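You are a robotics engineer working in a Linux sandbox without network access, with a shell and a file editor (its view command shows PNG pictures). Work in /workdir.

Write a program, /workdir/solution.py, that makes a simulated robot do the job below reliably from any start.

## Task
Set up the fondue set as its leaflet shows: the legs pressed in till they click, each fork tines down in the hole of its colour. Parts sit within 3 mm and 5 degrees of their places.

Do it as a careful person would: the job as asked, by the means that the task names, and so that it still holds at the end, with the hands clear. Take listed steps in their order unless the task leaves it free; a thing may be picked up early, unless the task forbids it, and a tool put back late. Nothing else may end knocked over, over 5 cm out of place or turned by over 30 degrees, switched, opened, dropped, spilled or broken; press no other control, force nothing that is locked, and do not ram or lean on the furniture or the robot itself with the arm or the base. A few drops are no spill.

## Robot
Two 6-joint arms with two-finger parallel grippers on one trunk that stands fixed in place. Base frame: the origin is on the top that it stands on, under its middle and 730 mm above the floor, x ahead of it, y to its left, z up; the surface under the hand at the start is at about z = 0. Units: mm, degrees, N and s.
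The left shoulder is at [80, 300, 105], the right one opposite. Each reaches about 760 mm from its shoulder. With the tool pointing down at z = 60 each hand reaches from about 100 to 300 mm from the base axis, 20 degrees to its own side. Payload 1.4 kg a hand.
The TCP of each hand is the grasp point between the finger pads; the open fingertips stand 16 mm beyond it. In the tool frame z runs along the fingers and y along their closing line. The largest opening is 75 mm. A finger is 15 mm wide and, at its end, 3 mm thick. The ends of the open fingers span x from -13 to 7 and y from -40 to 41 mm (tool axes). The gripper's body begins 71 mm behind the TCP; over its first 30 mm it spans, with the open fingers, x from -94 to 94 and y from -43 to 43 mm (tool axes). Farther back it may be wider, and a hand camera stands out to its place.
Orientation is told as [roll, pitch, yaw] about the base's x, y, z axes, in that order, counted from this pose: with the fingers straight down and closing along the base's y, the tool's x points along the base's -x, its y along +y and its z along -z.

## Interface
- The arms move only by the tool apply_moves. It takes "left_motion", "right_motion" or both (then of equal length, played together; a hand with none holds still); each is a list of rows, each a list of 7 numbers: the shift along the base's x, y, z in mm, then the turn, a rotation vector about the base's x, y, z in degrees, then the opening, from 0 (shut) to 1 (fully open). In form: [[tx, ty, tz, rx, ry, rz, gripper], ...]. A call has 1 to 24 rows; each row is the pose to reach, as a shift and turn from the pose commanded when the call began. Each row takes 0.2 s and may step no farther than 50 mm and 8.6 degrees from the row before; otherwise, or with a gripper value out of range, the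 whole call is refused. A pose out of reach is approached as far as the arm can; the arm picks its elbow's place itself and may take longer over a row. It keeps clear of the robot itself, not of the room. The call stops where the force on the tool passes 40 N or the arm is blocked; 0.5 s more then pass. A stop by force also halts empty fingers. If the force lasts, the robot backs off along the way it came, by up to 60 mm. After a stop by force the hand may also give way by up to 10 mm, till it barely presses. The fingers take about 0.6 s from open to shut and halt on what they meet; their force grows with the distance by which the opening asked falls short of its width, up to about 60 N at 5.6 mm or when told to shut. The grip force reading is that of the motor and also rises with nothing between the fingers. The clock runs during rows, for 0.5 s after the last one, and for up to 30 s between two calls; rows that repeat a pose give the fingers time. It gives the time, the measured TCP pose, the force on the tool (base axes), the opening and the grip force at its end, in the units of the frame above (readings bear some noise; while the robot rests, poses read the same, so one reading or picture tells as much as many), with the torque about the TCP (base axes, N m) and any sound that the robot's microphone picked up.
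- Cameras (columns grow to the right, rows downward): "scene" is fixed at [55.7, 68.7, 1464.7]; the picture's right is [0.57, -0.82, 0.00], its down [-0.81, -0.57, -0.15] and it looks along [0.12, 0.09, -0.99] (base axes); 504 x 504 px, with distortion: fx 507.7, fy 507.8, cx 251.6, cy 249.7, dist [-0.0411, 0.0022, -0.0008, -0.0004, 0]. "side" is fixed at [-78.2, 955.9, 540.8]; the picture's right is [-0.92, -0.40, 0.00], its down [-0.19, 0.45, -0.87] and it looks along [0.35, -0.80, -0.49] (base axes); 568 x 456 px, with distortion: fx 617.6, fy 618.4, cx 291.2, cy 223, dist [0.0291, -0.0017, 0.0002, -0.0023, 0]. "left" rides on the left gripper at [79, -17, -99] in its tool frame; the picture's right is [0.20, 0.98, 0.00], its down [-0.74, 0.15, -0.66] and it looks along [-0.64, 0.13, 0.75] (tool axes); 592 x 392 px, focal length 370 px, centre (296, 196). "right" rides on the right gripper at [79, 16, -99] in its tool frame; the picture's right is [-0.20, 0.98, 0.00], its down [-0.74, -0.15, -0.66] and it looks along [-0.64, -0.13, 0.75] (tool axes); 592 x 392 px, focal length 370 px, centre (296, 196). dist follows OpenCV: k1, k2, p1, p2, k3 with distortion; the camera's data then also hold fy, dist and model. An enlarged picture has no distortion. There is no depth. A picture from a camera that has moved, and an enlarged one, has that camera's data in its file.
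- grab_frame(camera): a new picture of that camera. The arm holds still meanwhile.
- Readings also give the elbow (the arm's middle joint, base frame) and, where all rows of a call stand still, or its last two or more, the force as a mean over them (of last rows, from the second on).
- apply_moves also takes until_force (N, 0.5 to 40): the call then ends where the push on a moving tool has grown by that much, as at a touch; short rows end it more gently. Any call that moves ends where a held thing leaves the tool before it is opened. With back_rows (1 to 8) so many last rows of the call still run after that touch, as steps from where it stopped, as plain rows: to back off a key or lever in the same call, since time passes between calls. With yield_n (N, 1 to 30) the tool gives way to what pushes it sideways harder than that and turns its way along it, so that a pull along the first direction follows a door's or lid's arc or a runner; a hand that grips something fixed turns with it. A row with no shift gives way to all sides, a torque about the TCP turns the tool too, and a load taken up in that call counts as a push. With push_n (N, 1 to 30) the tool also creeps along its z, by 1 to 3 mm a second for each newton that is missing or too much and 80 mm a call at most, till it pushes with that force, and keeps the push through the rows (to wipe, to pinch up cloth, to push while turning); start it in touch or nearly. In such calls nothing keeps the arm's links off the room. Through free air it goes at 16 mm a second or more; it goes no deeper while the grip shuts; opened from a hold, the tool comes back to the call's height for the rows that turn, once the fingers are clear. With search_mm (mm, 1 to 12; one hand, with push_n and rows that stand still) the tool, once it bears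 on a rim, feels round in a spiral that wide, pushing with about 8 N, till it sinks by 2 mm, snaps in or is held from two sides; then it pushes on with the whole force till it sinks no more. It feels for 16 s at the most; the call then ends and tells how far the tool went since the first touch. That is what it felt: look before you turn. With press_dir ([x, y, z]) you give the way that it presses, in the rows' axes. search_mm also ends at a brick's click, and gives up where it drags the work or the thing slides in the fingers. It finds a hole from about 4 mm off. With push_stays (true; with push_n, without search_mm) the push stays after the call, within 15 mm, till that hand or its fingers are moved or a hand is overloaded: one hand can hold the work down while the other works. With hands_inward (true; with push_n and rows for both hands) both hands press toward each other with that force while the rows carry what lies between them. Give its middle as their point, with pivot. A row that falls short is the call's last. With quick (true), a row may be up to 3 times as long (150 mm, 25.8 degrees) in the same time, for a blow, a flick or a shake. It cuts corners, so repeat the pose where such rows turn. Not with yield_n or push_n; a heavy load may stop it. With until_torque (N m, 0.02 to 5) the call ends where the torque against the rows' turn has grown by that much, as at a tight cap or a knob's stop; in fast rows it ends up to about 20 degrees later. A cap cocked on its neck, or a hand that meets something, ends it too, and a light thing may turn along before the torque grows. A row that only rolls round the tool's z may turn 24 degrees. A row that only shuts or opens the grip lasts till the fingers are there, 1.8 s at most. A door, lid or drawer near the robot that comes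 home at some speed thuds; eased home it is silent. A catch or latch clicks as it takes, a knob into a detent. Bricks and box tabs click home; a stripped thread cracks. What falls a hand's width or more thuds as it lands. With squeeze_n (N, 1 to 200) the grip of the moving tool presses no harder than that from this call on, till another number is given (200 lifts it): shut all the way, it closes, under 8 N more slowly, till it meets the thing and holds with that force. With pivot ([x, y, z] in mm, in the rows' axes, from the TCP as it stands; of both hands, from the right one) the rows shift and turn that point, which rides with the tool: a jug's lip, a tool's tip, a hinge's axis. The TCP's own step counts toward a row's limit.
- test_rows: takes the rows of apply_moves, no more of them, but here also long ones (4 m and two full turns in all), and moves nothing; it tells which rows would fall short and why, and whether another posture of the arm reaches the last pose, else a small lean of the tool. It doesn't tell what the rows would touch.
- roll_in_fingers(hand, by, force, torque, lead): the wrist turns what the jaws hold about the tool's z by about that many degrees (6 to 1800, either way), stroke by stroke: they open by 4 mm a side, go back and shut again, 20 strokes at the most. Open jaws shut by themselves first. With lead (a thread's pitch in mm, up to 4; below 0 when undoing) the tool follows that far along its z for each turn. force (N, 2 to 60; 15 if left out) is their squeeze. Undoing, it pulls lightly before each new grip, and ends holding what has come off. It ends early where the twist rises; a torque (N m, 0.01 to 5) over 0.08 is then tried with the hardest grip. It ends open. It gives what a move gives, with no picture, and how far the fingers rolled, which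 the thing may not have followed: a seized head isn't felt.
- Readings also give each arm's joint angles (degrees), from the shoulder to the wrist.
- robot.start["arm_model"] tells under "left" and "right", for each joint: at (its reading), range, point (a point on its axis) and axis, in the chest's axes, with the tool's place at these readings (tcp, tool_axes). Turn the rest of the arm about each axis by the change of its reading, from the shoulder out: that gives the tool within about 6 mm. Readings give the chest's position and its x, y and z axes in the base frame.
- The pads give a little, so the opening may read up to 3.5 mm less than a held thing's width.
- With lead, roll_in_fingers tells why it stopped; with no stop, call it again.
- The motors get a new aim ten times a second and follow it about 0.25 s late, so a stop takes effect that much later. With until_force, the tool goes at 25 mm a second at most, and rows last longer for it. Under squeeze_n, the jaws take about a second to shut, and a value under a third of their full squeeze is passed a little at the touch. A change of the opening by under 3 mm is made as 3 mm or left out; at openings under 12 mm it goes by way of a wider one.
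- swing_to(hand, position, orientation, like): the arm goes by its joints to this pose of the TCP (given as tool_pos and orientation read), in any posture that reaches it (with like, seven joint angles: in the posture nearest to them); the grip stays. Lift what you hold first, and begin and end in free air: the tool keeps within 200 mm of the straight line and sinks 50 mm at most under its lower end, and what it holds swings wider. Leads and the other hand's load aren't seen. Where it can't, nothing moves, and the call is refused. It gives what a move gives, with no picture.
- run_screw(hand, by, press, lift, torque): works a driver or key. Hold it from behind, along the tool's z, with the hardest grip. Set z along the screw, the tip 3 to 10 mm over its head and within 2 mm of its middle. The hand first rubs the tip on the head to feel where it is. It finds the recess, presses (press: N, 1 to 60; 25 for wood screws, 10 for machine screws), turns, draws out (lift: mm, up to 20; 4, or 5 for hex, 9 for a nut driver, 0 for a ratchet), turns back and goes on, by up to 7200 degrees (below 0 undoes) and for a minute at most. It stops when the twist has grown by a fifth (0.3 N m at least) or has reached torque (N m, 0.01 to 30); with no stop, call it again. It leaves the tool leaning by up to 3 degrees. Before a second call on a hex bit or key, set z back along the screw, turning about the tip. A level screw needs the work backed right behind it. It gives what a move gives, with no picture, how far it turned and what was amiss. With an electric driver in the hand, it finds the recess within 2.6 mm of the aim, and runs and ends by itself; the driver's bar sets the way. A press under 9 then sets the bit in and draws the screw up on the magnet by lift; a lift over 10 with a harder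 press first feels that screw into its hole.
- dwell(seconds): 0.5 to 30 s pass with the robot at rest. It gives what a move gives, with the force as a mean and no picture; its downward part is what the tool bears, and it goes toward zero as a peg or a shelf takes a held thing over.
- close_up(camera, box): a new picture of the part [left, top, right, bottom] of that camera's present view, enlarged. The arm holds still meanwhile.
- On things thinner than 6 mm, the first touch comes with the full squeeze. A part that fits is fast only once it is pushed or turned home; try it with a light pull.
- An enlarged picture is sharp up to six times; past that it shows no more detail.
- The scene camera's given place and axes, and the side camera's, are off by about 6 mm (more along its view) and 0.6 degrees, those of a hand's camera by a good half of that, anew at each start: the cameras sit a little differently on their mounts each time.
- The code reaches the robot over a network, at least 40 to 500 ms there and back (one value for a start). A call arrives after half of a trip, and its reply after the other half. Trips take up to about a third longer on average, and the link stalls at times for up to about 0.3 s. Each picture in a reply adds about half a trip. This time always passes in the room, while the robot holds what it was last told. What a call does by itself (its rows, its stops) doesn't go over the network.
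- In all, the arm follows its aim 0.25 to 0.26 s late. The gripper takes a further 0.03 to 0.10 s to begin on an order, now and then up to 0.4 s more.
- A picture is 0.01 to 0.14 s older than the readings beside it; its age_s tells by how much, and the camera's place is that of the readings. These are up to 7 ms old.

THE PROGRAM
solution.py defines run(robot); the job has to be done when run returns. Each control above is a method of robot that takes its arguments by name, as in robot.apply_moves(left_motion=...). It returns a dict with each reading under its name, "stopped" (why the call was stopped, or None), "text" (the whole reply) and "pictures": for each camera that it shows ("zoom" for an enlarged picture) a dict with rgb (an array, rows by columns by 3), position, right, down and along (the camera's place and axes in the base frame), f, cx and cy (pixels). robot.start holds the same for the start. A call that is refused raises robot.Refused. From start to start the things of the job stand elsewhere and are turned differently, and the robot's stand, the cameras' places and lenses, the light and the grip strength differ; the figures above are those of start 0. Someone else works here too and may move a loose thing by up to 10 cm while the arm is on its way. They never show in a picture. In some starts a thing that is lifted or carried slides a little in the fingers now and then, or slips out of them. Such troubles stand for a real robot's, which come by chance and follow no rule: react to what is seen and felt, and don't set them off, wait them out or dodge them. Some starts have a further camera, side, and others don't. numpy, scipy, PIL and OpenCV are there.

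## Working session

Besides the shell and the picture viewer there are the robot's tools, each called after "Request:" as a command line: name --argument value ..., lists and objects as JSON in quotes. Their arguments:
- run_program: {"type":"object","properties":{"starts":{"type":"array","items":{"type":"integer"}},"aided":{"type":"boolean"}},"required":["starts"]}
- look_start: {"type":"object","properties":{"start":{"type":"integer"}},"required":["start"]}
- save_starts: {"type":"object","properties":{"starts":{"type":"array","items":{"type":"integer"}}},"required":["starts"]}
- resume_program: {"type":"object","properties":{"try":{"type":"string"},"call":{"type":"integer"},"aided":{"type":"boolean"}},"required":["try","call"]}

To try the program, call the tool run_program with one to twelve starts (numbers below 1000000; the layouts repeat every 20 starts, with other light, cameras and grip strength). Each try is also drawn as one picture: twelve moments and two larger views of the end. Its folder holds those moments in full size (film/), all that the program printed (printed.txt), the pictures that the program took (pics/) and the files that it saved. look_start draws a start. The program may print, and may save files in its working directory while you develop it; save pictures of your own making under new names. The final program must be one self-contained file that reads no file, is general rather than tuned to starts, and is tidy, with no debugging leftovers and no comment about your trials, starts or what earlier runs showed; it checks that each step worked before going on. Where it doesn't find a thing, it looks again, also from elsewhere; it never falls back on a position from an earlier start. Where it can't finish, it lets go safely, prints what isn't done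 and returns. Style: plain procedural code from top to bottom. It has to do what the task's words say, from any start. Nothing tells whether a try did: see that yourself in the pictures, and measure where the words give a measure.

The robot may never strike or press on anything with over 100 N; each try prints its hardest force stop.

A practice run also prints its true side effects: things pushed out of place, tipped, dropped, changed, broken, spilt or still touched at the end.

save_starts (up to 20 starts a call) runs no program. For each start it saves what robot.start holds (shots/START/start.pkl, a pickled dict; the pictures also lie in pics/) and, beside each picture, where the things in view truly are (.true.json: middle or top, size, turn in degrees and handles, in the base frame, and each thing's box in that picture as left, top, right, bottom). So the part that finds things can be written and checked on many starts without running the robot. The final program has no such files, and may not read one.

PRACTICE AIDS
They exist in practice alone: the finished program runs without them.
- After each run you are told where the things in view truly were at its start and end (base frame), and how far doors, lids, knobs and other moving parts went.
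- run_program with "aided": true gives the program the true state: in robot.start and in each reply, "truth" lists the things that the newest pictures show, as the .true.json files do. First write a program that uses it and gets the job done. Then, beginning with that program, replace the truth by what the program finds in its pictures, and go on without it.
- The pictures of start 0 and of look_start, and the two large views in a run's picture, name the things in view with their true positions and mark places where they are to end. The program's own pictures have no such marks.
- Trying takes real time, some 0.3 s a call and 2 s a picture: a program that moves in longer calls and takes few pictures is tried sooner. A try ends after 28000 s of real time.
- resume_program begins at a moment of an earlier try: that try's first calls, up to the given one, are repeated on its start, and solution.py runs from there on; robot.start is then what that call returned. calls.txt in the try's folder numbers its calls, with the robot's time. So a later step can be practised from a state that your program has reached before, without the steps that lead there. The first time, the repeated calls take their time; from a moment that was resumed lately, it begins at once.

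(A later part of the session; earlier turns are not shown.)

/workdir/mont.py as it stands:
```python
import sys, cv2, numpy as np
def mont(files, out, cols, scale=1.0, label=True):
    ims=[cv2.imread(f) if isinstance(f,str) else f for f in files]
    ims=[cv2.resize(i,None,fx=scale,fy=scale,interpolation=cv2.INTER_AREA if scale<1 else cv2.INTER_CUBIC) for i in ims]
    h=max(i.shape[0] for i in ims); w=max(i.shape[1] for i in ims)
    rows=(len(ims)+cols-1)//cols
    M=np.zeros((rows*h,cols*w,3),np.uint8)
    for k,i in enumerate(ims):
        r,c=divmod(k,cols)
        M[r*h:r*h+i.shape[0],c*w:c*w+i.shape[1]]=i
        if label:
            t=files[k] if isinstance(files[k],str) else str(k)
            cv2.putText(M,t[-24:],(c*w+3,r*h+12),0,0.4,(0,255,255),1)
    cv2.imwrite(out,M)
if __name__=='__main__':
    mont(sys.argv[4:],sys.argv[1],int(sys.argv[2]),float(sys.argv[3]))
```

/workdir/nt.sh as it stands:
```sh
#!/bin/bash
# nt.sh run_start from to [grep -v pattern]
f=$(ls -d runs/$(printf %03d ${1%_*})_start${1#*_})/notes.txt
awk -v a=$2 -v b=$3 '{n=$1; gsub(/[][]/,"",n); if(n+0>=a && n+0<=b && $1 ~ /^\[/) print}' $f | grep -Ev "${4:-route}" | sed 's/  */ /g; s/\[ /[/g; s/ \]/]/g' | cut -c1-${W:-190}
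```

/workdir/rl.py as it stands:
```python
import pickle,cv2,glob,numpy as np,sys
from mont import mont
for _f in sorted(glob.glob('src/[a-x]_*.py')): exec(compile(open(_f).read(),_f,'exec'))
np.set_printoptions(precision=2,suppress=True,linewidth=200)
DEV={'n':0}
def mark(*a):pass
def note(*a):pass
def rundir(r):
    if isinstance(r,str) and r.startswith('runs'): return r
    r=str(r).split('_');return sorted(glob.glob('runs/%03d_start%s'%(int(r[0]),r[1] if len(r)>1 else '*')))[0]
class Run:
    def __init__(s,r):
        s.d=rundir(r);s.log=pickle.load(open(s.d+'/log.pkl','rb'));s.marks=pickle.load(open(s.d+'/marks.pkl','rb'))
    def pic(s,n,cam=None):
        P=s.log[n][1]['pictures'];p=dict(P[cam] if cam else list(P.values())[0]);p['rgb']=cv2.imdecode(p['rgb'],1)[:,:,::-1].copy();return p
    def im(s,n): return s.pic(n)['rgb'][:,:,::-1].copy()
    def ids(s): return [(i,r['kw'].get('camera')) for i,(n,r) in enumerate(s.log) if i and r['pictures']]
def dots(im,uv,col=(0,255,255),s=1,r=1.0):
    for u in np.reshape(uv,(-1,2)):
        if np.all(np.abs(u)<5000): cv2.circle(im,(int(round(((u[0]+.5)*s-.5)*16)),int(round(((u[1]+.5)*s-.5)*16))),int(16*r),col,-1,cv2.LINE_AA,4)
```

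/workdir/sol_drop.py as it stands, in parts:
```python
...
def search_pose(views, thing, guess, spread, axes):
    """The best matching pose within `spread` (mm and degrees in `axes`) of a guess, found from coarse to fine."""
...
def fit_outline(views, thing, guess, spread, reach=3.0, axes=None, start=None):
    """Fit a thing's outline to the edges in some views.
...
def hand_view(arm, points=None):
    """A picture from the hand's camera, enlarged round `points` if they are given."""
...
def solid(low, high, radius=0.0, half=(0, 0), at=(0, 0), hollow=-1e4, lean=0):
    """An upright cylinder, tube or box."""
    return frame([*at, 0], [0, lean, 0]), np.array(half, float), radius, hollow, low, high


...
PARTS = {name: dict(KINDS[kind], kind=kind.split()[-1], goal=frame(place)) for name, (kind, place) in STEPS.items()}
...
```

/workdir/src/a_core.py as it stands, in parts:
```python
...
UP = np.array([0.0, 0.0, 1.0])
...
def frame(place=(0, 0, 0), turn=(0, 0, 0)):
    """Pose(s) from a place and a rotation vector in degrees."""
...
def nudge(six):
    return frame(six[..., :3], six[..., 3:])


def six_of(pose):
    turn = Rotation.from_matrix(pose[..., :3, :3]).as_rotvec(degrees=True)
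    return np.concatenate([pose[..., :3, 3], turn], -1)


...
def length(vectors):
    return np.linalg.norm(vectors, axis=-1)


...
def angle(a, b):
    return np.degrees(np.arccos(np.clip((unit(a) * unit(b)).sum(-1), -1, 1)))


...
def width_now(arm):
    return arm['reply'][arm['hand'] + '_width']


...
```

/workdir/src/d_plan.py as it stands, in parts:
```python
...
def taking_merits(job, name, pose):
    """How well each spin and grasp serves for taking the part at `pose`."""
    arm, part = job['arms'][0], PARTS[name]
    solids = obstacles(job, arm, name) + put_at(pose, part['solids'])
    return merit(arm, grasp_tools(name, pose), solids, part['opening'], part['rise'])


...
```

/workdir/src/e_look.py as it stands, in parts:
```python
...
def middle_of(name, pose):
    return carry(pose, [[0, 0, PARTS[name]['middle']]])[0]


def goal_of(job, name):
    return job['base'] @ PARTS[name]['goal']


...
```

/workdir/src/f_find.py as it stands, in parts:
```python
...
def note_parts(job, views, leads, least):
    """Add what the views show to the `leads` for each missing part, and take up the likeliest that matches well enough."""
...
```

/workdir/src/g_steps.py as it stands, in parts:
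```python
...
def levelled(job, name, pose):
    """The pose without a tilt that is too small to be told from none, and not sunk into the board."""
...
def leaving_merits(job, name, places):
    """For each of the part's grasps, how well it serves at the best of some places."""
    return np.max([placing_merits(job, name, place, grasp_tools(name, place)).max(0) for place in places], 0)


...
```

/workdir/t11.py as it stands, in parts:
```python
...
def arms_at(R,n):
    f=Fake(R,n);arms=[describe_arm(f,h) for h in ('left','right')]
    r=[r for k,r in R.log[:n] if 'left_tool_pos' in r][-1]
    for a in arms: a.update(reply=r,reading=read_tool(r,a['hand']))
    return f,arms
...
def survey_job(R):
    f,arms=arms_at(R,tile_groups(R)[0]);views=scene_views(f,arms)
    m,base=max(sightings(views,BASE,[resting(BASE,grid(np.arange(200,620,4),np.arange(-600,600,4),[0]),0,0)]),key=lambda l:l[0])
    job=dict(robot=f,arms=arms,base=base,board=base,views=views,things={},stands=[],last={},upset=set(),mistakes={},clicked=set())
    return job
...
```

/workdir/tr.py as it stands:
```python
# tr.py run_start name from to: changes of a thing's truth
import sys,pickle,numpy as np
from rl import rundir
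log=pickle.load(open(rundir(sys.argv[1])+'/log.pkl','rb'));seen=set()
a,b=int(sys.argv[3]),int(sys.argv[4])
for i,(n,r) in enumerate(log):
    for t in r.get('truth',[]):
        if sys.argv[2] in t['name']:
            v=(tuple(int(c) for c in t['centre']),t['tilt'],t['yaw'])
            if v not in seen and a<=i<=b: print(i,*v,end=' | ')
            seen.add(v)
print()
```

Request:
run_program --starts '[116,114,117,104,120,121]' --aided true

```text
start 116: the program ran to its end; ended at 2663 s after 1270 calls; force stops 0; side effects: none; picture: runs/025_start116/film.png
truly, at the start (base frame, mm): burner cup middle [297.0, 382.0, 24.0], turned -11.0 degrees; fuel tin middle [275.0, 251.0, 25.0], turned 88.0 degrees; burner lid middle [153.0, 167.0, 15.0], turned 99.0 degrees; pot ring middle [475.0, 45.0, 16.0], turned -90.0 degrees; fondue pot middle [354.0, 526.0, 41.0], turned 111.0 degrees; fondue fork middle [311.0, 31.0, 27.0], turned -90.0 degrees; fondue fork middle [311.0, 115.0, 27.0], turned -90.0 degrees; fondue fork middle [311.0, -11.0, 27.0], turned -90.0 degrees; fondue fork middle [311.0, 73.0, 27.0], turned -90.0 degrees; stand leg middle [235.0, 580.0, 60.0], turned -90.0 degrees; stand leg middle [235.0, 530.0, 60.0], turned -90.0 degrees; stand leg middle [235.0, 480.0, 60.0], turned -90.0 degrees; fondue base middle [434.0, 290.0, 45.0], turned -90.0 degrees; grey work board middle [370.0, 290.0, 16.0], turned -90.0 degrees; teal t-shirt middle [388.0, -161.0, 32.0], its own corners (two of the hem, then the upper outer ends) [[309.0, -165.0, 1.0], [381.0, -157.0, 1.0], [437.0, -259.0, 1.0], [333.0, -84.0, 1.0]], the middle of its top edge [472.0, -183.0, 5.0], 20% lying open; fondue set leaflet middle [645.0, 290.0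, 133.0], turned -90.0 degrees
truly, at the end (base frame, mm): burner cup middle [431.0, 315.0, 42.0], turned -29.0 degrees; fuel tin middle [432.0, 315.0, 47.0], turned 31.0 degrees; burner lid middle [431.0, 314.0, 64.0], turned 139.0 degrees; pot ring middle [429.0, 316.0, 116.0], turned 9.0 degrees; fondue pot middle [431.0, 315.0, 146.0], turned 90.0 degrees; fondue fork middle [487.0, 199.0, 121.0], turned 91.0 degrees; fondue fork middle [451.0, 199.0, 121.0], turned 93.0 degrees; fondue fork middle [414.0, 198.0, 121.0], turned 92.0 degrees; fondue fork middle [378.0, 198.0, 121.0], turned 85.0 degrees; stand leg middle [401.0, 265.0, 76.0], turned -155.0 degrees; stand leg middle [401.0, 365.0, 76.0], turned -137.0 degrees; stand leg middle [488.0, 315.0, 76.0], turned -135.0 degrees; grey work board middle [370.0, 290.0, 16.0], turned -90.0 degrees; fondue base middle [434.0, 290.0, 45.0], turned -90.0 degrees; teal t-shirt middle [388.0, -161.0, 32.0], its own corners (two of the hem, then the upper outer ends) [[309.0, -165.0, 1.0], [381.0, -157.0, 1.0], [437.0, -259.0, 1.0], [333.0, -84.0, 1.0]], the middle of its top edge [472.0, -183.0, 5.0], 20% lying open; fondue set leaflet middle [645.0, 290.0, 133.0], turned -90.0 degrees
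{'ring': 21, 'red fork': 10, 'lid': 14}
ok cup 72 172.7; ok tin 102 217.7; lid: the lid slipped out of the fingers
ok lid 161 321.6; ok leg 1 189 361.6; ok leg 2 214 400.8; ok leg 3 238 440.0; ring: the ring slipped out of the fingers
ring: there is no way to bring the ring to its place
ring: there is no way to bring the ring to its place
ring: there is no way to bring the ring to its place
ring: there is no way to bring the ring to its place
ring: there is no way to bring the ring to its place
ring: there is no way to bring the ring to its place
ring: there is no way to bring the ring to its place
ring: there is no way to bring the ring to its place
ring: there is no way to bring the ring to its place
ok ring 851 1904.2; ok pot 918 2039.5; red fork: the red fork slipped out of the fingers
ok red fork 1015 2206.6; ok yellow fork 1097 2351.1; green fork: the green fork doesn't go down
ok green fork 1193 2517.6; ok blue fork 1269 2649.9; The fondue set is set up.

start 114: the program ran to its end; ended at 1425 s after 654 calls; force stops 0; side effects: none; picture: runs/025_start114/film.png
truly, at the start (base frame, mm): burner cup middle [270.0, 285.0, 24.0], turned -90.0 degrees; fuel tin middle [298.0, 201.0, 25.0], turned -153.0 degrees; burner lid middle [192.0, 117.0, 22.0], turned -98.0 degrees; pot ring middle [475.0, -55.0, 16.0], turned -90.0 degrees; fondue pot middle [378.0, 439.0, 41.0], turned -165.0 degrees; fondue fork middle [311.0, -69.0, 27.0], turned -90.0 degrees; fondue fork middle [311.0, 15.0, 27.0], turned -90.0 degrees; fondue fork middle [311.0, -111.0, 27.0], turned -90.0 degrees; fondue fork middle [311.0, -27.0, 27.0], turned -90.0 degrees; stand leg middle [235.0, 480.0, 60.0], turned -90.0 degrees; stand leg middle [235.0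, 430.0, 60.0], turned -90.0 degrees; stand leg middle [235.0, 380.0, 60.0], turned -90.0 degrees; teal t-shirt middle [388.0, -261.0, 32.0], its own corners (two of the hem, then the upper outer ends) [[309.0, -265.0, 1.0], [381.0, -257.0, 1.0], [437.0, -359.0, 1.0], [333.0, -184.0, 1.0]], the middle of its top edge [472.0, -283.0, 5.0], 20% lying open; lid middle [665.0, -230.0, 167.0], turned -90.0 degrees; lid middle [665.0, -380.0, 167.0], turned -90.0 degrees; red napkin middle [365.0, 698.0, 17.0], its own corners [[344.0, 802.0, 1.0], [272.0, 685.0, 5.0], [356.0, 554.0, 26.0], [467.0, 754.0, 1.0]], 35% lying open
truly, at the end (base frame, mm): burner cup middle [429.0, 214.0, 42.0], turned -95.0 degrees; fuel tin middle [428.0, 214.0, 47.0], turned -140.0 degrees; burner lid middle [453.0, 205.0, 60.0], turned -57.0 degrees; pot ring middle [448.0, 176.0, 74.0], turned -40.0 degrees; fondue pot middle [378.0, 439.0, 41.0], turned -165.0 degrees; fondue fork middle [311.0, -69.0, 27.0], turned -90.0 degrees; fondue fork middle [311.0, 15.0, 27.0], turned -90.0 degrees; fondue fork middle [311.0, -111.0, 27.0], turned -90.0 degrees; fondue fork middle [311.0, -27.0, 27.0], turned -90.0 degrees; stand leg middle [401.0, 265.0, 76.0], turned -137.0 degrees; stand leg middle [401.0, 165.0, 76.0], turned -145.0 degrees; stand leg middle [488.0, 215.0, 76.0], turned -126.0 degrees; teal t-shirt middle [388.0, -261.0, 32.0], its own corners (two of the hem, then the upper outer ends) [[309.0, -265.0, 1.0], [381.0, -257.0, 1.0], [437.0, -359.0, 1.0], [333.0, -184.0, 1.0]], the middle of its top edge [472.0, -283.0, 5.0], 20% lying open; grey work board middle [370.0, 190.0, 16.0], turned -90.0 degrees; fondue base middle [434.0, 190.0, 45.0], turned -90.0 degrees; lid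 middle [665.0, -230.0, 167.0], turned -90.0 degrees
{'ring': 23, 'pot': 9, 'green fork': 6}
ok cup 67 152.4; ok tin 95 194.0; ok lid 141 271.1; ok leg 1 167 310.3; ok leg 2 195 360.6; ok leg 3 222 400.5; ring: the fingers didn't shut on the ring
ring: the fingers didn't shut on the ring
ring: the ring is no longer where it was
ring: the ring slipped out of the fingers
ring: there is no way to bring the ring to its place
ring: there is no way to bring the ring to its place
ring: there is no way to bring the ring to its place
ring: there is no way to bring the ring to its place
ring: there is no way to bring the ring to its place
ring: there is no way to bring the ring to its place
ring: there is no way to bring the ring to its place
ring: there is no way to bring the ring to its place
ring: there is no way to bring the ring to its place
ring: the ring is no longer where it was
ring: there is no way to bring the ring to its place
ring: there is no way to bring the ring to its place
Stopped: the ring couldn't be set in its place. Not done: ring, pot, red fork, yellow fork, green fork, blue fork.

start 117: the program ran to its end; ended at 743 s after 403 calls; force stops 0; side effects: none; picture: runs/025_start117/film.png
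truly, at the start (base frame, mm): burner cup middle [271.0, 248.0, 24.0], turned 93.0 degrees; fuel tin middle [190.0, 148.0, 20.0], turned -95.0 degrees; burner lid middle [153.0, 61.0, 15.0], turned 152.0 degrees; pot ring middle [475.0, -5.0, 16.0], turned -90.0 degrees; fondue pot middle [410.0, 503.0, 41.0], turned -2.0 degrees; fondue fork middle [311.0, -19.0, 27.0], turned -90.0 degrees; fondue fork middle [311.0, 65.0, 27.0], turned -90.0 degrees; fondue fork middle [311.0, -61.0, 27.0], turned -90.0 degrees; fondue fork middle [311.0, 23.0, 27.0], turned -90.0 degrees; stand leg middle [235.0, 530.0, 60.0], turned -90.0 degrees; stand leg middle [235.0, 480.0, 60.0], turned -90.0 degrees; stand leg middle [235.0, 430.0, 60.0], turned -90.0 degrees; teal t-shirt middle [388.0, -211.0, 32.0], its own corners (two of the hem, then the upper outer ends) [[309.0, -215.0, 1.0], [381.0, -207.0, 1.0], [437.0, -309.0, 1.0], [333.0, -134.0, 1.0]], the middle of its top edge [472.0, -233.0, 5.0], 20% lying open; fondue base middle [434.0, 240.0, 45.0], turned -90.0 degrees; grey work board middle [370.0, 240.0, 16.0], turned -90.0 degrees; fondue set leaflet middle [645.0, 240.0, 133.0], turned -90.0 degrees
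truly, at the end (base frame, mm): burner cup middle [430.0, 265.0, 42.0], turned 110.0 degrees; fuel tin middle [430.0, 265.0, 47.0], turned 7.0 degrees; burner lid middle [431.0, 265.0, 64.0], turned -150.0 degrees; pot ring middle [431.0, 266.0, 116.0], turned 0.0 degrees; fondue pot middle [430.0, 265.0, 146.0], turned -90.0 degrees; fondue fork middle [430.0, 10.0, 23.0], turned -135.0 degrees; fondue fork middle [311.0, 65.0, 27.0], turned -90.0 degrees; fondue fork middle [311.0, -61.0, 27.0], turned -90.0 degrees; fondue fork middle [311.0, 23.0, 27.0], turned -90.0 degrees; stand leg middle [401.0, 215.0, 76.0], turned -152.0 degrees; stand leg middle [488.0, 265.0, 76.0], turned -142.0 degrees; stand leg middle [401.0, 315.0, 76.0], turned -124.0 degrees; grey work board middle [370.0, 240.0, 16.0], turned -90.0 degrees; teal t-shirt middle [388.0, -211.0, 32.0], its own corners (two of the hem, then the upper outer ends) [[309.0, -215.0, 1.0], [381.0, -207.0, 1.0], [437.0, -309.0, 1.0], [333.0, -134.0, 1.0]], the middle of its top edge [472.0, -233.0, 5.0], 20% lying open; fondue base middle [434.0, 240.0, 45.0], turned -90.0 degrees; fondue set leaflet middle [645.0, 240.0, 133.0], turned -90.0 degrees
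{'ring': 21, 'red fork': 21, 'lid': 20}
ok cup 76 176.8; ok tin 104 219.5; lid: the lid slipped out of the fingers
ok lid 167 330.0; ok leg 1 191 366.4; ok leg 2 217 403.5; ok leg 3 242 441.4; ring: the ring slipped out of the fingers
ok ring 305 557.9; pot: the pot is no longer where it was
ok pot 371 684.5; red fork: the red fork slipped out of the fingers
red fork: there is no free way for the arm
red fork: there is no free way for the arm
red fork: there is no free way for the arm
red fork: there is no free way for the arm
red fork: there is no free way for the arm
red fork: there is no free way for the arm
red fork: there is no free way for the arm
red fork: there is no free way for the arm
red fork: there is no free way for the arm
red fork: there is no free way for the arm
red fork: there is no free way for the arm
red fork: there is no free way for the arm
red fork: there is no free way for the arm
red fork: there is no free way for the arm
red fork: there is no free way for the arm
Stopped: the red fork couldn't be set in its place. Not done: red fork, yellow fork, green fork, blue fork.

start 104: the program ran to its end; ended at 2396 s after 1003 calls; force stops 0; side effects: none; picture: runs/025_start104/film.png
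truly, at the start (base frame, mm): burner cup middle [213.0, 187.0, 24.0], turned 11.0 degrees; fuel tin middle [92.0, 120.0, 15.0], turned -127.0 degrees; burner lid middle [244.0, 304.0, 25.0], turned 79.0 degrees; pot ring middle [425.0, 45.0, 16.0], turned -90.0 degrees; fondue pot middle [306.0, 531.0, 41.0], turned 58.0 degrees; fondue fork middle [261.0, 31.0, 27.0], turned -90.0 degrees; fondue fork middle [261.0, 115.0, 27.0], turned -90.0 degrees; fondue fork middle [261.0, -11.0, 27.0], turned -90.0 degrees; fondue fork middle [261.0, 73.0, 27.0], turned -90.0 degrees; stand leg middle [185.0, 580.0, 60.0], turned -90.0 degrees; stand leg middle [185.0, 530.0, 60.0], turned -90.0 degrees; stand leg middle [185.0, 480.0, 60.0], turned -90.0 degrees; fondue base middle [384.0, 290.0, 45.0], turned -90.0 degrees; grey work board middle [320.0, 290.0, 16.0], turned -90.0 degrees; teal t-shirt middle [338.0, -161.0, 32.0], its own corners (two of the hem, then the upper outer ends) [[259.0, -165.0, 1.0], [331.0, -157.0, 1.0], [387.0, -259.0, 1.0], [283.0, -84.0, 1.0]], the middle of its top edge [422.0, -183.0, 5.0], 20% lying open; fondue set leaflet middle [595.0, 290.0, 133.0], turned -90.0 degrees
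truly, at the end (base frame, mm): burner cup middle [379.0, 315.0, 42.0], turned 43.0 degrees; fuel tin middle [380.0, 314.0, 47.0], turned -51.0 degrees; burner lid middle [380.0, 314.0, 64.0], turned 65.0 degrees; pot ring middle [371.0, 121.0, 26.0], turned -80.0 degrees; fondue pot middle [306.0, 531.0, 41.0], turned 58.0 degrees; fondue fork middle [261.0, 31.0, 27.0], turned -90.0 degrees; fondue fork middle [259.0, 115.0, 27.0], turned -90.0 degrees; fondue fork middle [261.0, -11.0, 27.0], turned -90.0 degrees; fondue fork middle [260.0, 73.0, 27.0], turned -90.0 degrees; stand leg middle [438.0, 315.0, 76.0], turned -146.0 degrees; stand leg middle [351.0, 365.0, 76.0], turned -133.0 degrees; stand leg middle [351.0, 265.0, 76.0], turned -155.0 degrees; grey work board middle [320.0, 290.0, 16.0], turned -90.0 degrees; fondue base middle [384.0, 290.0, 45.0], turned -90.0 degrees; teal t-shirt middle [338.0, -161.0, 32.0], its own corners (two of the hem, then the upper outer ends) [[259.0, -165.0, 1.0], [331.0, -157.0, 1.0], [387.0, -259.0, 1.0], [283.0, -84.0, 1.0]], the middle of its top edge [422.0, -183.0, 5.0], 20% lying open; fondue set leaflet middle [595.0, 290.0, 133.0], turned -90.0 degrees
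{'ring': 13, 'red fork': 15, 'lid': 4}
ok cup 77 194.7; ok tin 107 240.5; lid: the lid slipped out of the fingers
ok lid 166 347.0; ok leg 1 196 402.8; ok leg 2 221 440.2; ok leg 3 246 481.4; ring: the ring slipped out of the fingers
ring: there is no way to bring the ring to its place
ring: there is no way to bring the ring to its place
ring: there is no way to bring the ring to its place
ring: the ring is no longer where it was
ring: there is no way to bring the ring to its place
ring: there is no way to bring the ring to its place
ring: there is no way to bring the ring to its place
ring: there is no way to bring the ring to its place
ring: there is no way to bring the ring to its place
ring: there is no way to bring the ring to its place
ring: the ring is no longer where it was
ring: there is no way to bring the ring to its place
ring: there is no way to bring the ring to its place
ring: the ring is no longer where it was
ring: there is no way to bring the ring to its place
Stopped: the ring couldn't be set in its place. Not done: ring, pot, red fork, yellow fork, green fork, blue fork.

start 120: the program ran to its end; ended at 1683 s after 495 calls; force stops 0; side effects: none; picture: runs/025_start120/film.png
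truly, at the start (base frame, mm): burner cup middle [216.0, 369.0, 24.0], turned -105.0 degrees; fuel tin middle [250.0, 259.0, 25.0], turned 123.0 degrees; burner lid middle [115.0, 86.0, 15.0], turned -47.0 degrees; pot ring middle [425.0, -5.0, 16.0], turned -90.0 degrees; fondue pot middle [389.0, 504.0, 41.0], turned -96.0 degrees; fondue fork middle [261.0, -19.0, 27.0], turned -90.0 degrees; fondue fork middle [261.0, 65.0, 27.0], turned -90.0 degrees; fondue fork middle [261.0, -61.0, 27.0], turned -90.0 degrees; fondue fork middle [261.0, 23.0, 27.0], turned -90.0 degrees; stand leg middle [185.0, 530.0, 60.0], turned -90.0 degrees; stand leg middle [185.0, 480.0, 60.0], turned -90.0 degrees; stand leg middle [185.0, 430.0, 60.0], turned -90.0 degrees; fondue base middle [384.0, 240.0, 45.0], turned -90.0 degrees; teal t-shirt middle [338.0, -211.0, 32.0], its own corners (two of the hem, then the upper outer ends) [[259.0, -215.0, 1.0], [331.0, -207.0, 1.0], [387.0, -309.0, 1.0], [283.0, -134.0, 1.0]], the middle of its top edge [422.0, -233.0, 5.0], 20% lying open; grey work board middle [320.0, 240.0, 16.0], turned -90.0 degrees; fondue set leaflet middle [598.0, 224.0, 133.0], turned -90.0 degrees
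truly, at the end (base frame, mm): burner cup middle [379.0, 265.0, 42.0], turned -98.0 degrees; fuel tin middle [381.0, 265.0, 47.0], turned 129.0 degrees; burner lid middle [238.0, 179.0, 26.0], turned -127.0 degrees; pot ring middle [425.0, -5.0, 16.0], turned -90.0 degrees; fondue pot middle [389.0, 504.0, 41.0], turned -96.0 degrees; fondue fork middle [261.0, -19.0, 27.0], turned -90.0 degrees; fondue fork middle [261.0, 65.0, 27.0], turned -90.0 degrees; fondue fork middle [261.0, -61.0, 27.0], turned -90.0 degrees; fondue fork middle [261.0, 23.0, 27.0], turned -90.0 degrees; stand leg middle [185.0, 530.0, 60.0], turned -90.0 degrees; stand leg middle [185.0, 480.0, 60.0], turned -90.0 degrees; stand leg middle [185.0, 430.0, 60.0], turned -90.0 degrees; teal t-shirt middle [338.0, -211.0, 32.0], its own corners (two of the hem, then the upper outer ends) [[259.0, -215.0, 1.0], [331.0, -207.0, 1.0], [387.0, -309.0, 1.0], [283.0, -134.0, 1.0]], the middle of its top edge [422.0, -233.0, 5.0], 20% lying open; grey work board middle [320.0, 240.0, 16.0], turned -90.0 degrees; fondue base middle [384.0, 240.0, 45.0], turned -90.0 degrees; lid middle [615.0, -330.0, 167.0], turned -90.0 degrees
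{'pot': 20, 'green fork': 20, 'lid': 17}
ok cup 72 193.1; ok tin 101 237.7; lid: the lid slipped out of the fingers
Stopped: the lid couldn't be set in its place. Not done: lid, leg 1, leg 2, leg 3, ring, pot, red fork, yellow fork, green fork, blue fork.

start 121: the program ran to its end; ended at 365 s after 186 calls; force stops 0; side effects: none; picture: runs/025_start121/film.png
truly, at the start (base frame, mm): burner cup middle [293.0, -94.0, 24.0], turned 178.0 degrees; fuel tin middle [148.0, -270.0, 15.0], turned -175.0 degrees; burner lid middle [157.0, -349.0, 15.0], turned -95.0 degrees; pot ring middle [475.0, -405.0, 16.0], turned -90.0 degrees; fondue pot middle [400.0, 86.0, 41.0], turned 17.0 degrees; fondue fork middle [311.0, -419.0, 27.0], turned -90.0 degrees; fondue fork middle [311.0, -335.0, 27.0], turned -90.0 degrees; fondue fork middle [311.0, -461.0, 27.0], turned -90.0 degrees; fondue fork middle [311.0, -377.0, 27.0], turned -90.0 degrees; stand leg middle [235.0, 130.0, 60.0], turned -90.0 degrees; stand leg middle [235.0, 80.0, 60.0], turned -90.0 degrees; stand leg middle [235.0, 30.0, 60.0], turned -90.0 degrees; red napkin middle [365.0, 348.0, 17.0], its own corners [[344.0, 452.0, 1.0], [272.0, 335.0, 5.0], [356.0, 204.0, 26.0], [467.0, 404.0, 1.0]], 35% lying open; fondue base middle [434.0, -160.0, 45.0], turned -90.0 degrees; grey work board middle [370.0, -160.0, 16.0], turned -90.0 degrees; fondue set leaflet middle [649.0, -201.0, 133.0], turned -90.0 degrees
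truly, at the end (base frame, mm): burner cup middle [429.0, -135.0, 42.0], turned 150.0 degrees; fuel tin middle [429.0, -135.0, 47.0], turned -65.0 degrees; burner lid middle [400.0, -348.0, 26.0], turned 91.0 degrees; pot ring middle [475.0, -405.0, 16.0], turned -90.0 degrees; fondue pot middle [400.0, 86.0, 41.0], turned 17.0 degrees; fondue fork middle [311.0, -419.0, 27.0], turned -90.0 degrees; fondue fork middle [303.0, -344.0, 27.0], turned -101.0 degrees; fondue fork middle [311.0, -461.0, 27.0], turned -90.0 degrees; fondue fork middle [310.0, -381.0, 27.0], turned -94.0 degrees; stand leg middle [235.0, 130.0, 60.0], turned -90.0 degrees; stand leg middle [235.0, 80.0, 60.0], turned -90.0 degrees; stand leg middle [235.0, 30.0, 60.0], turned -90.0 degrees; red napkin middle [365.0, 348.0, 17.0], its own corners [[344.0, 452.0, 1.0], [272.0, 335.0, 5.0], [356.0, 204.0, 26.0], [467.0, 404.0, 1.0]], 35% lying open; grey work board middle [370.0, -160.0, 16.0], turned -90.0 degrees; fondue base middle [434.0, -160.0, 45.0], turned -90.0 degrees; teal t-shirt middle [388.0, -611.0, 32.0], its own corners (two of the hem, then the upper outer ends) [[309.0, -615.0, 1.0], [381.0, -607.0, 1.0], [437.0, -709.0, 1.0], [333.0, -534.0, 1.0]], the middle of its top edge [472.0, -633.0, 5.0], 20% lying open
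{'ring': 14, 'red fork': 24, 'lid': 23}
ok cup 76 179.3; ok tin 105 230.0; lid: the lid slipped out of the fingers
lid: the arm was stopped on its way
lid: the arm was stopped on its way
lid: the arm was stopped on its way
lid: the arm was stopped on its way
lid: the arm was stopped on its way
lid: the arm was stopped on its way
lid: the arm was stopped on its way
lid: the arm was stopped on its way
lid: the arm was stopped on its way
lid: the arm was stopped on its way
lid: the arm was stopped on its way
lid: the arm was stopped on its way
lid: the arm was stopped on its way
lid: the arm was stopped on its way
lid: the arm was stopped on its way
Stopped: the lid couldn't be set in its place. Not done: lid, leg 1, leg 2, leg 3, ring, pot, red fork, yellow fork, green fork, blue fork.
```

```bash
cd /workdir && n=$(grep -m1 "stopped on its way" runs/025_start121/notes.txt | sed 's/^\[\([0-9]*\)\].*/\1/'); W=260 ./nt.sh 25_121 $((n-3)) $((n+4)) 'viewp' | head -16; python3 tr.py 25_121 'burner lid' 100 200;python3 tr.py 25_120 'burner lid' 100 200; echo; n=$(grep -m1 "no free way" runs/025_start117/notes.txt | sed 's/^\[\([0-9]*\)\].*/\1/'); W=150 ./nt.sh 25_117 $((n-14)) $((n+2)) 'viewp' | head -24; python3 tr.py 25_117 'fork' 371 410
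```

```text
[162] play right 23 340.30 at [410.21 -217.31 165.27] lag [1.11 -91.95 44.9] F [-0.6, 0.6, -0.3] w 0.00 37.90 
[162] FAILED lid the lid slipped out of the fingers
[163] play right 2 341.60 at [410.31 -217.4 165.94] lag [0.1 -0.1 0.7] F [0.8, 0.3, 1.2] w 14.00 0.00 
[164] play right 3 342.80 at [420.92 -215.99 175.25] lag [10.65 1.32 0.95] F [-8.2, -0.5, -5.8] w 14.00 0.10 
[165] play right 3 344.00 at [425.43 -215.23 179.63] lag [4.55 0.72 -4.34] F [7.2, 2.4, 1.5] w 14.00 0.00 right hand out of reach, approached as far as the arm can: row 3 (row 3: joint 4 at its end (1 is at the shoulder); short by 4.0 mm and 0.0 degrees)
[165] FAILED lid the arm was stopped on its way
[166] play right 3 345.00 at [425.64 -215.23 181.14] lag [0.25 0.02 -7.54] F [-1.1, -0.5, -4.4] w 14.00 0.00 right hand out of reach, approached as far as the arm can: row 2 (row 2: joint 4 at its end (1 is at the shoulder); short by 5.0 mm and 0.0 degrees)
[166] FAILED lid the arm was stopped on its way
[167] play right 3 346.10 at [425.85 -215.14 182.39] lag [0.25 0.12 -7.84] F [-1.1, 0.5, -3.7] w 14.00 0.10 right hand out of reach, approached as far as the arm can: row 2 (row 2: joint 4 at its end (1 is at the shoulder); short by 5.0 mm and 0.0 degrees)
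[167] FAILED lid the arm was stopped on its way
[168] play right 3 347.10 at [424.15 -215.55 184.52] lag [-1.65 -0.38 -6.94] F [3.5, -0.1, 0.6] w 14.00 0.10 right hand out of reach, approached as far as the arm can: row 2 (row 2: joint 4 at its end (1 is at the shoulder); short by 5.0 mm and 0.0 degrees)
[168] FAILED lid the arm was stopped on its way
[169] play right 3 348.10 at [423.95 -215.81 186.81] lag [-0.15 -0.28 -6.74] F [-3.9, -0.1, -4.9] w 14.00 0.10 right hand out of reach, approached as far as the arm can: row 2 (row 2: joint 4 at its end (1 is at the shoulder); short by 5.0 mm and 0.0 degrees)
[169] FAILED lid the arm was stopped on its way
131 (154, -362, 15) 0 -95.0 | 132 (137, -445, 15) 0 -89.0 | 158 (138, -445, 15) 0 -89.0 | 159 (137, -446, 58) 0 -89.0 | 161 (400, -348, 26) 148 91.0 | 
112 (115, 85, 59) 0 -46.0 | 114 (235, 179, 26) 148 -129.0 | 115 (238, 179, 26) 148 -127.0 | 

[374] play left 19 696.00 at [232.22 -11.37 125.91] lag [-0.25 -1.43 -0.08] F [-2.4, 2.9, -1.8] w 28.10 0.00 
[375] part red fork 2 0.59 0.60 [0.72 1.33 2.25 0.91 0.68 -0.63] [400.88 0.78 27.59]
[375] part red fork 2 0.46 0.46 [0.72 1.48 2.66 2.47 0. -0.59] [110.9 0.76 29.63]
[375] evidence red fork [0.54 0.61] [66, 66]
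[375] evidence red fork [0.28 0.54] [66, 48]
[375] in place? red fork [-170.99 -167.73 -92.35] [0.6 -89.32 -0.84]
[375] grasp red fork [1, 0] 0.67 0.91
[375] route 103.61 ends [68. 47.1] tried 0 0 0.30
[376] play left 24 702.30 at [255.45 29.15 98.36] lag [-0.38 0.26 -0.5] F [-0.4, 1.1, 0.1] w 28.10 0.00 
[377] play left 12 705.30 at [252.87 1.25 95.67] lag [0.11 0.45 -0.46] F [-0.2, 1.7, -0.5] w 28.10 0.00 
[378] part red fork 1 0.84 0.82 [-0.94 -1.09 1.42 -0.01 0.01 0.04] [399.95 -0.23 30.64]
[379] play left 6 707.50 at [251.54 -0.97 67.6] lag [-0.31 -0.66 0.07] F [0.9, 5.0, -0.6] w 28.10 0.10 
[380] part red fork 1 0.87 0.69 [0.36 0.09 0.19 -0. 0. 0.04] [400.31 -0.05 30.82]
[381] play left 6 709.50 at [251.45 -0.69 39.07] lag [-0.75 -0.47 1.34] F [0.6, 1.2, 2.3] w 28.10 0.10 
[382] play left 2 710.70 at [251.95 -0.59 38.56] lag [-0.25 -0.37 0.84] F [0.3, -2.4, 1.3] w 11.90 57.70 
[383] play left 7 712.70 at [251.48 -0.52 82.08] lag [-0.74 -0.29 -0.65] F [-0.2, 1.2, -3.2] w 11.90 58.00 
[384] held red fork near [0.39 0.14 0.67 -0.29 0.07 0.39] gain 1.10 0.88 [0.49 0.31 1.31 -0.64 -2.06 0.33]
[384] place red fork 2 0.91 [482.88 168.51 32. -0. -0. -179.86]
[384] route 448.03 ends [44.82 23.] tried 80.00 -50.00 0.15
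[386] play left 24 718.40 at [399.77 30.4 222.94] lag [-61.73 -54.74 -42.87] F [2.1, -3.2, 0.7] w 0.00 44.50 
[386] FAILED red fork the red fork slipped out of the fingers
[387] play left 2 720.00 at [398.68 30.01 223.44] lag [-1.1 -0.4 0.5] F [0.7, -1.2, 0.9] w 13.90 0.20 
[388] play left 7 721.90 at [398.91 29.05 271.35] lag [0.22 -0.95 1.35] F [-2.0, 4.0, -3.9] w 13.90 0.00 
[388] route 12323.45 ends [68. 25.83] tried 200.00 -50.00 0.00
382 (311, -20, 27) 90 -90.0 | 383 (311, -20, 70) 90 -90.0 | 385 (430, 10, 23) 95 -135.0 | 
```

```bash
cd /workdir && W=160 ./nt.sh 25_114 223 252 'viewp|route|evid' | head -40; python3 tr.py 25_114 'ring' 200 700
```

```text
[223] play left 13 404.00 at [423.57 -23.12 99.68] lag [-0.87 -0.26 0.43] F [2.3, -2.3, 0.6] w 25.60 0.00 
[225] play left 23 409.30 at [498.7 20.71 89.72] lag [-0.41 1.28 0.08] F [2.8, -1.6, 0.3] w 25.60 0.10 
[226] part ring 2 0.58 0.59 [0.4 0.47 1.49 0.14 0.33 0.] [484.38 -56.92 11.49]
[226] in place? ring [51.13 -269.9 -98.51] [0.17 0.31 -0.]
[226] grasp ring [33, 12] 0.98 0.98
[227] play left 23 415.60 at [499.88 -11.69 90.41] lag [-0.31 -0.39 -0.28] F [6.5, -3.4, 0.4] w 29.60 0.10 
[228] part ring 1 0.67 0.89 [5.37 -4.49 1.04 -0.03 -0.04 0.] [489.82 -61.45 12.54]
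[229] play left 6 417.90 at [504.75 -14.56 60.02] lag [-0.81 1.23 -1.68] F [-5.8, 4.7, -2.6] w 29.60 0.00 
[230] part ring 1 0.65 0.47 [0.96 0.47 4.63 -0.19 -0.13 -0.] [490.81 -61.01 17.17]
[231] play left 5 420.00 at [506.63 -16.78 39.44] lag [0.14 -1.47 3.17] F [-1.0, 0.3, 1.5] w 29.60 0.10 
[232] play left 2 421.30 at [508.11 -15.53 39.57] lag [1.64 -0.27 3.17] F [2.8, -2.0, 2.8] w 0.00 40.40 
[232] FAILED ring the fingers didn't shut on the ring
[233] play left 2 422.50 at [508.5 -15.22 39.59] lag [2.04 0.03 3.17] F [2.0, -1.3, 2.7] w 14.10 0.00 
[234] play left 7 424.50 at [504.83 -13.37 76.22] lag [-3.68 1.94 -4.31] F [6.7, -4.4, 0.3] w 14.10 0.10 
[235] play left 9 427.20 at [465.11 3.23 104.37] lag [4.93 -2.14 1.42] F [-3.2, 1.4, -2.8] w 14.10 0.10 
[237] play left 18 431.60 at [417.37 -90.93 100.93] lag [-1.04 -1. 3.51] F [2.7, -3.4, -0.5] w 14.10 0.20 
[238] part ring 2 0.43 0.50 [-6.57 1.4 -6.53 0.02 -0.06 0.] [484.25 -59.61 10.64]
[238] in place? ring [50.86 -272.5 -99.36] [-0.22 -0.22 -0.]
[238] grasp ring [33, 12] 0.98 0.98
[239] play left 15 436.40 at [503.35 -15.05 95.05] lag [3.43 -1.21 4.85] F [-0.3, 0.4, -0.2] w 30.00 0.00 
[240] part ring 1 0.67 0.89 [1.46 -2.87 -0.69 0.03 0.01 0.] [485.66 -62.43 9.95]
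[241] play left 6 438.60 at [497.27 -15.19 54.23] lag [-4.15 1.69 -4.64] F [-10.0, 7.2, -1.9] w 30.00 0.00 
[242] part ring 1 0.52 0.50 [3.38 -4.76 6.75 -0. 0.01 -0.] [489.04 -67.19 16.7]
[243] play left 4 440.50 at [503.63 -20.35 64.6] lag [-1.17 1.19 -1.24] F [6.9, -4.0, 1.4] w 30.00 0.20 
[244] play left 6 442.30 at [505.56 -22.58 38.59] lag [0.77 -1.06 2.6] F [-5.6, 4.0, -1.8] w 30.00 0.00 
[245] play left 2 443.60 at [506.94 -22.46 39.84] lag [2.17 -0.96 3.8] F [-0.3, 2.1, 1.8] w 0.00 41.40 
[245] FAILED ring the fingers didn't shut on the ring
[246] play left 2 444.80 at [507.23 -22.46 40.] lag [2.47 -0.96 3.9] F [-3.1, 1.7, 0.1] w 14.10 0.00 
[247] play left 6 446.60 at [506.58 -21.2 70.57] lag [-0.65 1.26 -1.43] F [7.3, -5.7, 0.2] w 14.10 0.10 
[248] play left 14 450.40 at [435.37 -59.78 116.35] lag [0.74 -0.33 -0.13] F [-1.4, 1.5, -2.3] w 14.10 0.00 
[250] play left 24 455.90 at [483.38 13.48 94.67] lag [0.54 -0.75 2.38] F [3.7, -1.3, 0.4] w 14.10 0.20 
[251] play left 1 456.70 at [483.38 13.48 94.67] lag [0.54 -0.75 2.38] F [3.2, -1.8, 0.1] w 14.10 0.10 
[252] part ring 2 0.66 0.61 [-7.61 1.84 -5. -0.26 0.18 0.] [481.39 -65.4 11.7]
[252] in place? ring [48.12 -278.29 -98.3] [-0.22 0.21 0.]
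[252] grasp ring [33, 12] 0.97 0.98
232 (473, -59, 16) 0 -91.0 | 245 (471, -62, 16) 0 -91.0 | 287 (475, -64, 16) 0 -86.0 | 288 (473, -61, 56) 1 -87.0 | 290 (426, 214, 155) 1 -63.0 | 292 (448, 176, 74) 51 -40.0 | 
```

```bash
cd /workdir && python3 show.py 25_114 3 0.7 224 226 228 230 240 242; grep -E "^\[[0-9]+\] fit " runs/025_start114/notes.txt | tail -1 | sed 's/  */ /g'; python3 tr.py 25_104 ring 250 1000;  python3 tr.py 25_116 ring 240 860
```

```text
[224, 226, 228, 230, 240, 242]
[40] fit [ -0.93 0.47 -0.25 -2.85 0.36 1.99 -12.29 -7.12 1.16 0.04 -0.34 0. -1.03 0.35 -2.02 -0.26 0.01 0.02] [1.76 1.8 2.17 3.82 1.5 0.93 1.58 1.98]
257 (429, 45, 16) 0 -86.0 | 258 (428, 45, 57) 0 -86.0 | 260 (371, 121, 26) 11 -80.0 | 
249 (478, 45, 16) 0 -86.0 | 250 (479, 46, 60) 0 -86.0 | 252 (427, 317, 71) 45 -15.0 | 834 (428, 317, 71) 45 -17.0 | 835 (424, 318, 178) 44 -16.0 | 837 (430, 313, 154) 0 9.0 | 839 (429, 315, 137) 0 9.0 | 841 (430, 315, 135) 0 9.0 | 843 (429, 315, 123) 0 9.0 | 844 (429, 316, 116) 0 9.0 | 
```

View /workdir/v/a.png

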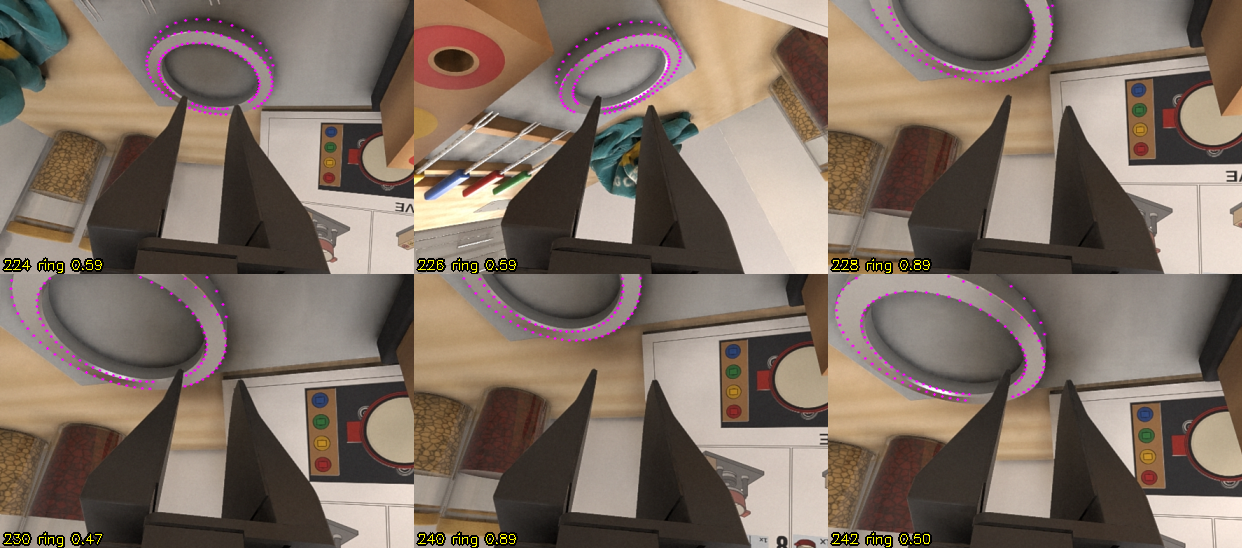

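```bash
cd /workdir && cat > jb.py <<'E'
# rebuild the job of a recorded run as it was at call n
from rl import *
import rl,re
from t11 import arms_at,tile_groups,Fake
def job_at(R,n,quick=True):
    notes=open(R.d+'/notes.txt').read().split('\n')
    six=np.array(re.findall(r'\[([^\]]*)\]',[l for l in notes if 'base at' in l][-1])[-1].split(),float);base=nudge(six)
    f,arms=arms_at(R,n+1)
    for a in arms:
        m=[d for i,k,d in R.marks if k=='arm' and d['hand']==a['hand']][-1];a['fit']=m['fit'];a['command']=a['reading'];a['opening']=width_now(a)
    arms.sort(key=lambda a:length(a['foot']-base[:3,3]))
    job=dict(robot=f,arms=arms,base=base,board=base,things={},stands=[],last={},upset=set(),mistakes={},clicked=set(),shunned=[])
    first={}
    for i,k,d in R.marks:
        if k=='inspect':
            first.setdefault(d[0],d[2])
            if i<=n and d[3] is not None: job['things'][d[0]]=d[3]
    if len(first)<12:
        from t11 import survey_job
        j=survey_job(R);note_parts(j,j['views'],{n:[] for n in PARTS},0.5)
        for k,v in j['things'].items(): first.setdefault(k,v)
    for k,v in first.items(): job['things'].setdefault(k,v)
    job['stands']=[solid(0,32,28,at=p[:2,3]) for k,p in first.items() if 'leg' in k]
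    done=[k for k in PARTS if any(int(m)<=n for m in re.findall('ok %s (\\d+)'%k,open(R.d+'/printed.txt').read()))]
    for k in done:
        if 'leg' in k: job['things'][k]=goal_of(job,k)
    return job
def view_at(R,job,n):
    hand=R.log[n][1]['kw']['camera'];arm=[a for a in job['arms'] if a['hand']==hand][0]
    arm['reply']=[r for k,r in R.log[:n] if 'left_tool_pos' in r][-1]
    class F:
        start=job['robot'].start
        def grab_frame(s,camera): return {'pictures':{camera:R.pic(n)}}
    arm['robot']=F();DEV['n']=n
    return hand_view(arm)
E
cat > t30.py <<'E'
from jb import *
R=Run('25_114');job=job_at(R,226);guess=job['things']['ring'];print(guess[:3,3])
for n in (224,226,228,230,240,242):
    v=view_at(R,job,n);print(n,v['angles'].round())
    for lean in (0.4,3):
        p,m=search_pose([v],PARTS['ring'],guess,[10,10,8,lean,lean,0],frame(middle_of('ring',guess)))
        p,q,_=fit_outline([v],PARTS['ring'],guess,[5,5,4,lean/2,lean/2,0],1.5,frame(middle_of('ring',guess)),p)
        print('  ',lean,round(m,2),round(q,2),six_of(p))
E
python3 t30.py
```

```text
leads cup 0.5 0.63[271. 280.  28.]0 0.40[271. 278.  28.]0 0.38[297. 193.  28.]0
leads tin 0.5 0.82[301. 197.  30.]0 0.25[256. -48.  30.]0 0.22[256. -16.  30.]0
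leads lid 0.5 0.83[196. 110.  15.]0 0.24[275. 279.  25.]0 0.22[274. 277.  25.]0
leads leg 1 0.5 0.83[235. 375.  62.]0 0.81[233. 475.  62.]0 0.81[234. 425.  62.]0
leads leg 2 0.5 0.81[233. 475.  62.]0 0.81[234. 425.  62.]0 0.53[476.  69.  62.]0
leads leg 3 0.5 0.81[234. 425.  62.]0 0.53[476.  69.  62.]0 0.51[574. 130.  52.]0
leads ring 0.5 0.79[484. -57.  22.]0 0.46[472. -55.  22.]0 0.45[381. 438.  22.]0
leads pot 0.5 0.91[377. 436.  70.]0 0.19[380. 434.  70.]0 0.12[368. 442.  70.]0
leads red fork 0.5 0.76[270. -75.  27.]89 0.60[278. -75.  27.]89 0.59[262. -75.  27.]89
leads yellow fork 0.5 0.55[268.  11.  27.]89 0.46[277.  11.  27.]89 0.45[376. -93.  27.]89
leads green fork 0.5 0.66[ 270. -117.   27.]89 0.51[ 261. -118.   27.]89 0.51[ 278. -117.   27.]89
leads blue fork 0.5 0.74[268. -33.  27.]89 0.56[276. -33.  27.]89 0.53[260. -33.  27.]89
[484.38 -56.92  11.49]
224 [40. 35. 65. 56. 89. 12.]
   0.4 0.69 0.81 [486.24 -57.19  10.28  -0.04   0.22   4.55]
   3 0.68 0.81 [486.55 -57.36  10.08  -0.29   0.06   4.55]
226 [  27.   39.   65.   60.   59. -106.]
   0.4 0.61 0.64 [483.28 -57.64  10.89  -0.03   0.24   4.55]
   3 0.62 0.69 [483.3  -58.31  10.54  -0.37  -0.1    4.55]
228 [35. 61. 21. 76. 93.  6.]
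   0.4 0.66 0.89 [490.04 -61.51  12.56   0.09   0.27   4.55]
   3 0.67 0.89 [490.07 -61.58  12.3   -0.21  -0.08   4.55]
230 [35. 58. 34. 66. 93.  6.]
   0.4 0.65 0.38 [490.58 -60.74  16.77   0.11   0.27   4.55]
   3 0.69 0.79 [491.19 -61.32  16.74  -0.76  -0.98   4.55]
240 [35. 60. 23. 74. 94.  6.]
   0.4 0.67 0.91 [486.14 -62.68   9.72   0.15   0.3    4.55]
   3 0.67 0.92 [485.83 -62.55   9.91   0.17   0.16   4.55]
242 [36. 57. 36. 66. 93.  6.]
   0.4 0.63 0.47 [488.08 -66.6   17.52   0.21   0.34   4.55]
   3 0.76 0.88 [488.94 -67.05  18.25  -0.87  -1.16   4.55]
```

```bash
cd /workdir && W=150 ./nt.sh 25_104 260 420 'viewp|route|evid|play|\] base|leads' | head -24; cat > t31.py <<'E'
from jb import *
for r,n in (('25_104',330),('25_116',330),('25_114',380)):
    R=Run(r);n=[i for i,k,d in R.marks if k=='inspect' and d[0]=='ring' and d[3] is not None and i>n-60][0]
    job=job_at(R,n);p=job['things']['ring'];print(r,n,six_of(p),angle(p[:3,2],UP))
    t=taking_merits(job,'ring',levelled(job,'ring',p));l=leaving_merits(job,'ring',[goal_of(job,'ring')])
    print(' take',t.max(0).round(1));print(' leave',l.round(1))
E
python3 t31.py | grep -v leads
```

```text
[261] FAILED ring the ring slipped out of the fingers
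[290] part ring 2 0.24 0.24 [10.74 2.73 -9.2 6.94 -2.42 -0.] [376.46 159.91 37.17]
[290] part ring 2 0.42 0.58 [20.7 -5.98 -16.92 10.5 -2.97 -0.] [386.49 151.66 30.04]
[309] part ring 2 0.52 0.37 [-8.92 -0.42 3.01 -0.09 2.72 0.54] [469. 155.14 41.73]
[309] in place? ring [94.77 -155.16 -74.81] [10.06 56.96 -5.48]
[309] grasp ring [0, 0] -1.00 0.87
[309] grasp ring [0, 0] -1.00 0.88
[309] grasp ring [0, 0] -1.00 0.88
[309] FAILED ring there is no way to bring the ring to its place
[314] part ring 2 0.54 0.41 [-0.99 2.3 -2.04 -0.14 -0.67 0.34] [468.09 157.37 43.2]
[314] in place? ring [93.77 -152.85 -73.2] [9.63 56.34 -5.18]
[314] grasp ring [0, 0] -1.00 0.87
[314] grasp ring [0, 0] -1.00 0.88
[314] grasp ring [0, 0] -1.00 0.88
[314] FAILED ring there is no way to bring the ring to its place
[319] part ring 2 0.53 0.46 [2.87 11.41 -5.04 -0.78 0.7 2.18] [470.87 168.31 40.12]
[319] in place? ring [96.65 -141.35 -76.43] [8.56 57.22 -4.68]
[319] grasp ring [0, 0] -1.00 0.87
[319] grasp ring [0, 0] -1.00 0.88
[319] grasp ring [0, 0] -1.00 0.88
[319] FAILED ring there is no way to bring the ring to its place
[356] part ring 2 0.53 0.50 [11.3 3.35 7.18 -0.26 5.87 0.] [423.37 374.91 63.24]
[356] in place? ring [46.63 65.09 -50.33] [-4.17 41.6 1.58]
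[356] grasp ring [2, 17] 0.96 0.95
25_104 309 [469.   155.14  41.73   4.57  57.65   4.54] 57.81523257110919
 take [-1. -1. -1. -1. -1. -1. -1. -1. -1. -1. -1. -1. -1. -1. -1. -1. -1. -1.]
 leave [0.9 1.  1.  1.  1.  1.  1.  1.  1.  0.9 1.  1.  1.  1.  1.  1.  1.  0.9]
25_116 299 [513.49 167.22  35.72   5.65  50.05   1.99] 50.36515518714959
 take [-1. -1. -1. -1. -1. -1. -1. -1. -1. -1. -1. -1. -1. -1. -1. -1. -1. -1.]
 leave [1. 1. 1. 1. 1. 1. 1. 1. 1. 1. 1. 1. 1. 1. 1. 1. 1. 1.]
25_114 325 [448.46 174.72  70.74   3.82  49.71  -8.97] 49.801703803460455
 take [-1. -1. -1. -1. -1. -1. -1. -1. -1. -1. -1. -1. -1. -1. -1. -1. -1. -1.]
 leave [0.6 1.  1.  1.  1.  1.  1.  0.9 0.9 0.6 1.  1.  1.  1.  1.  1.  1.  1. ]
```

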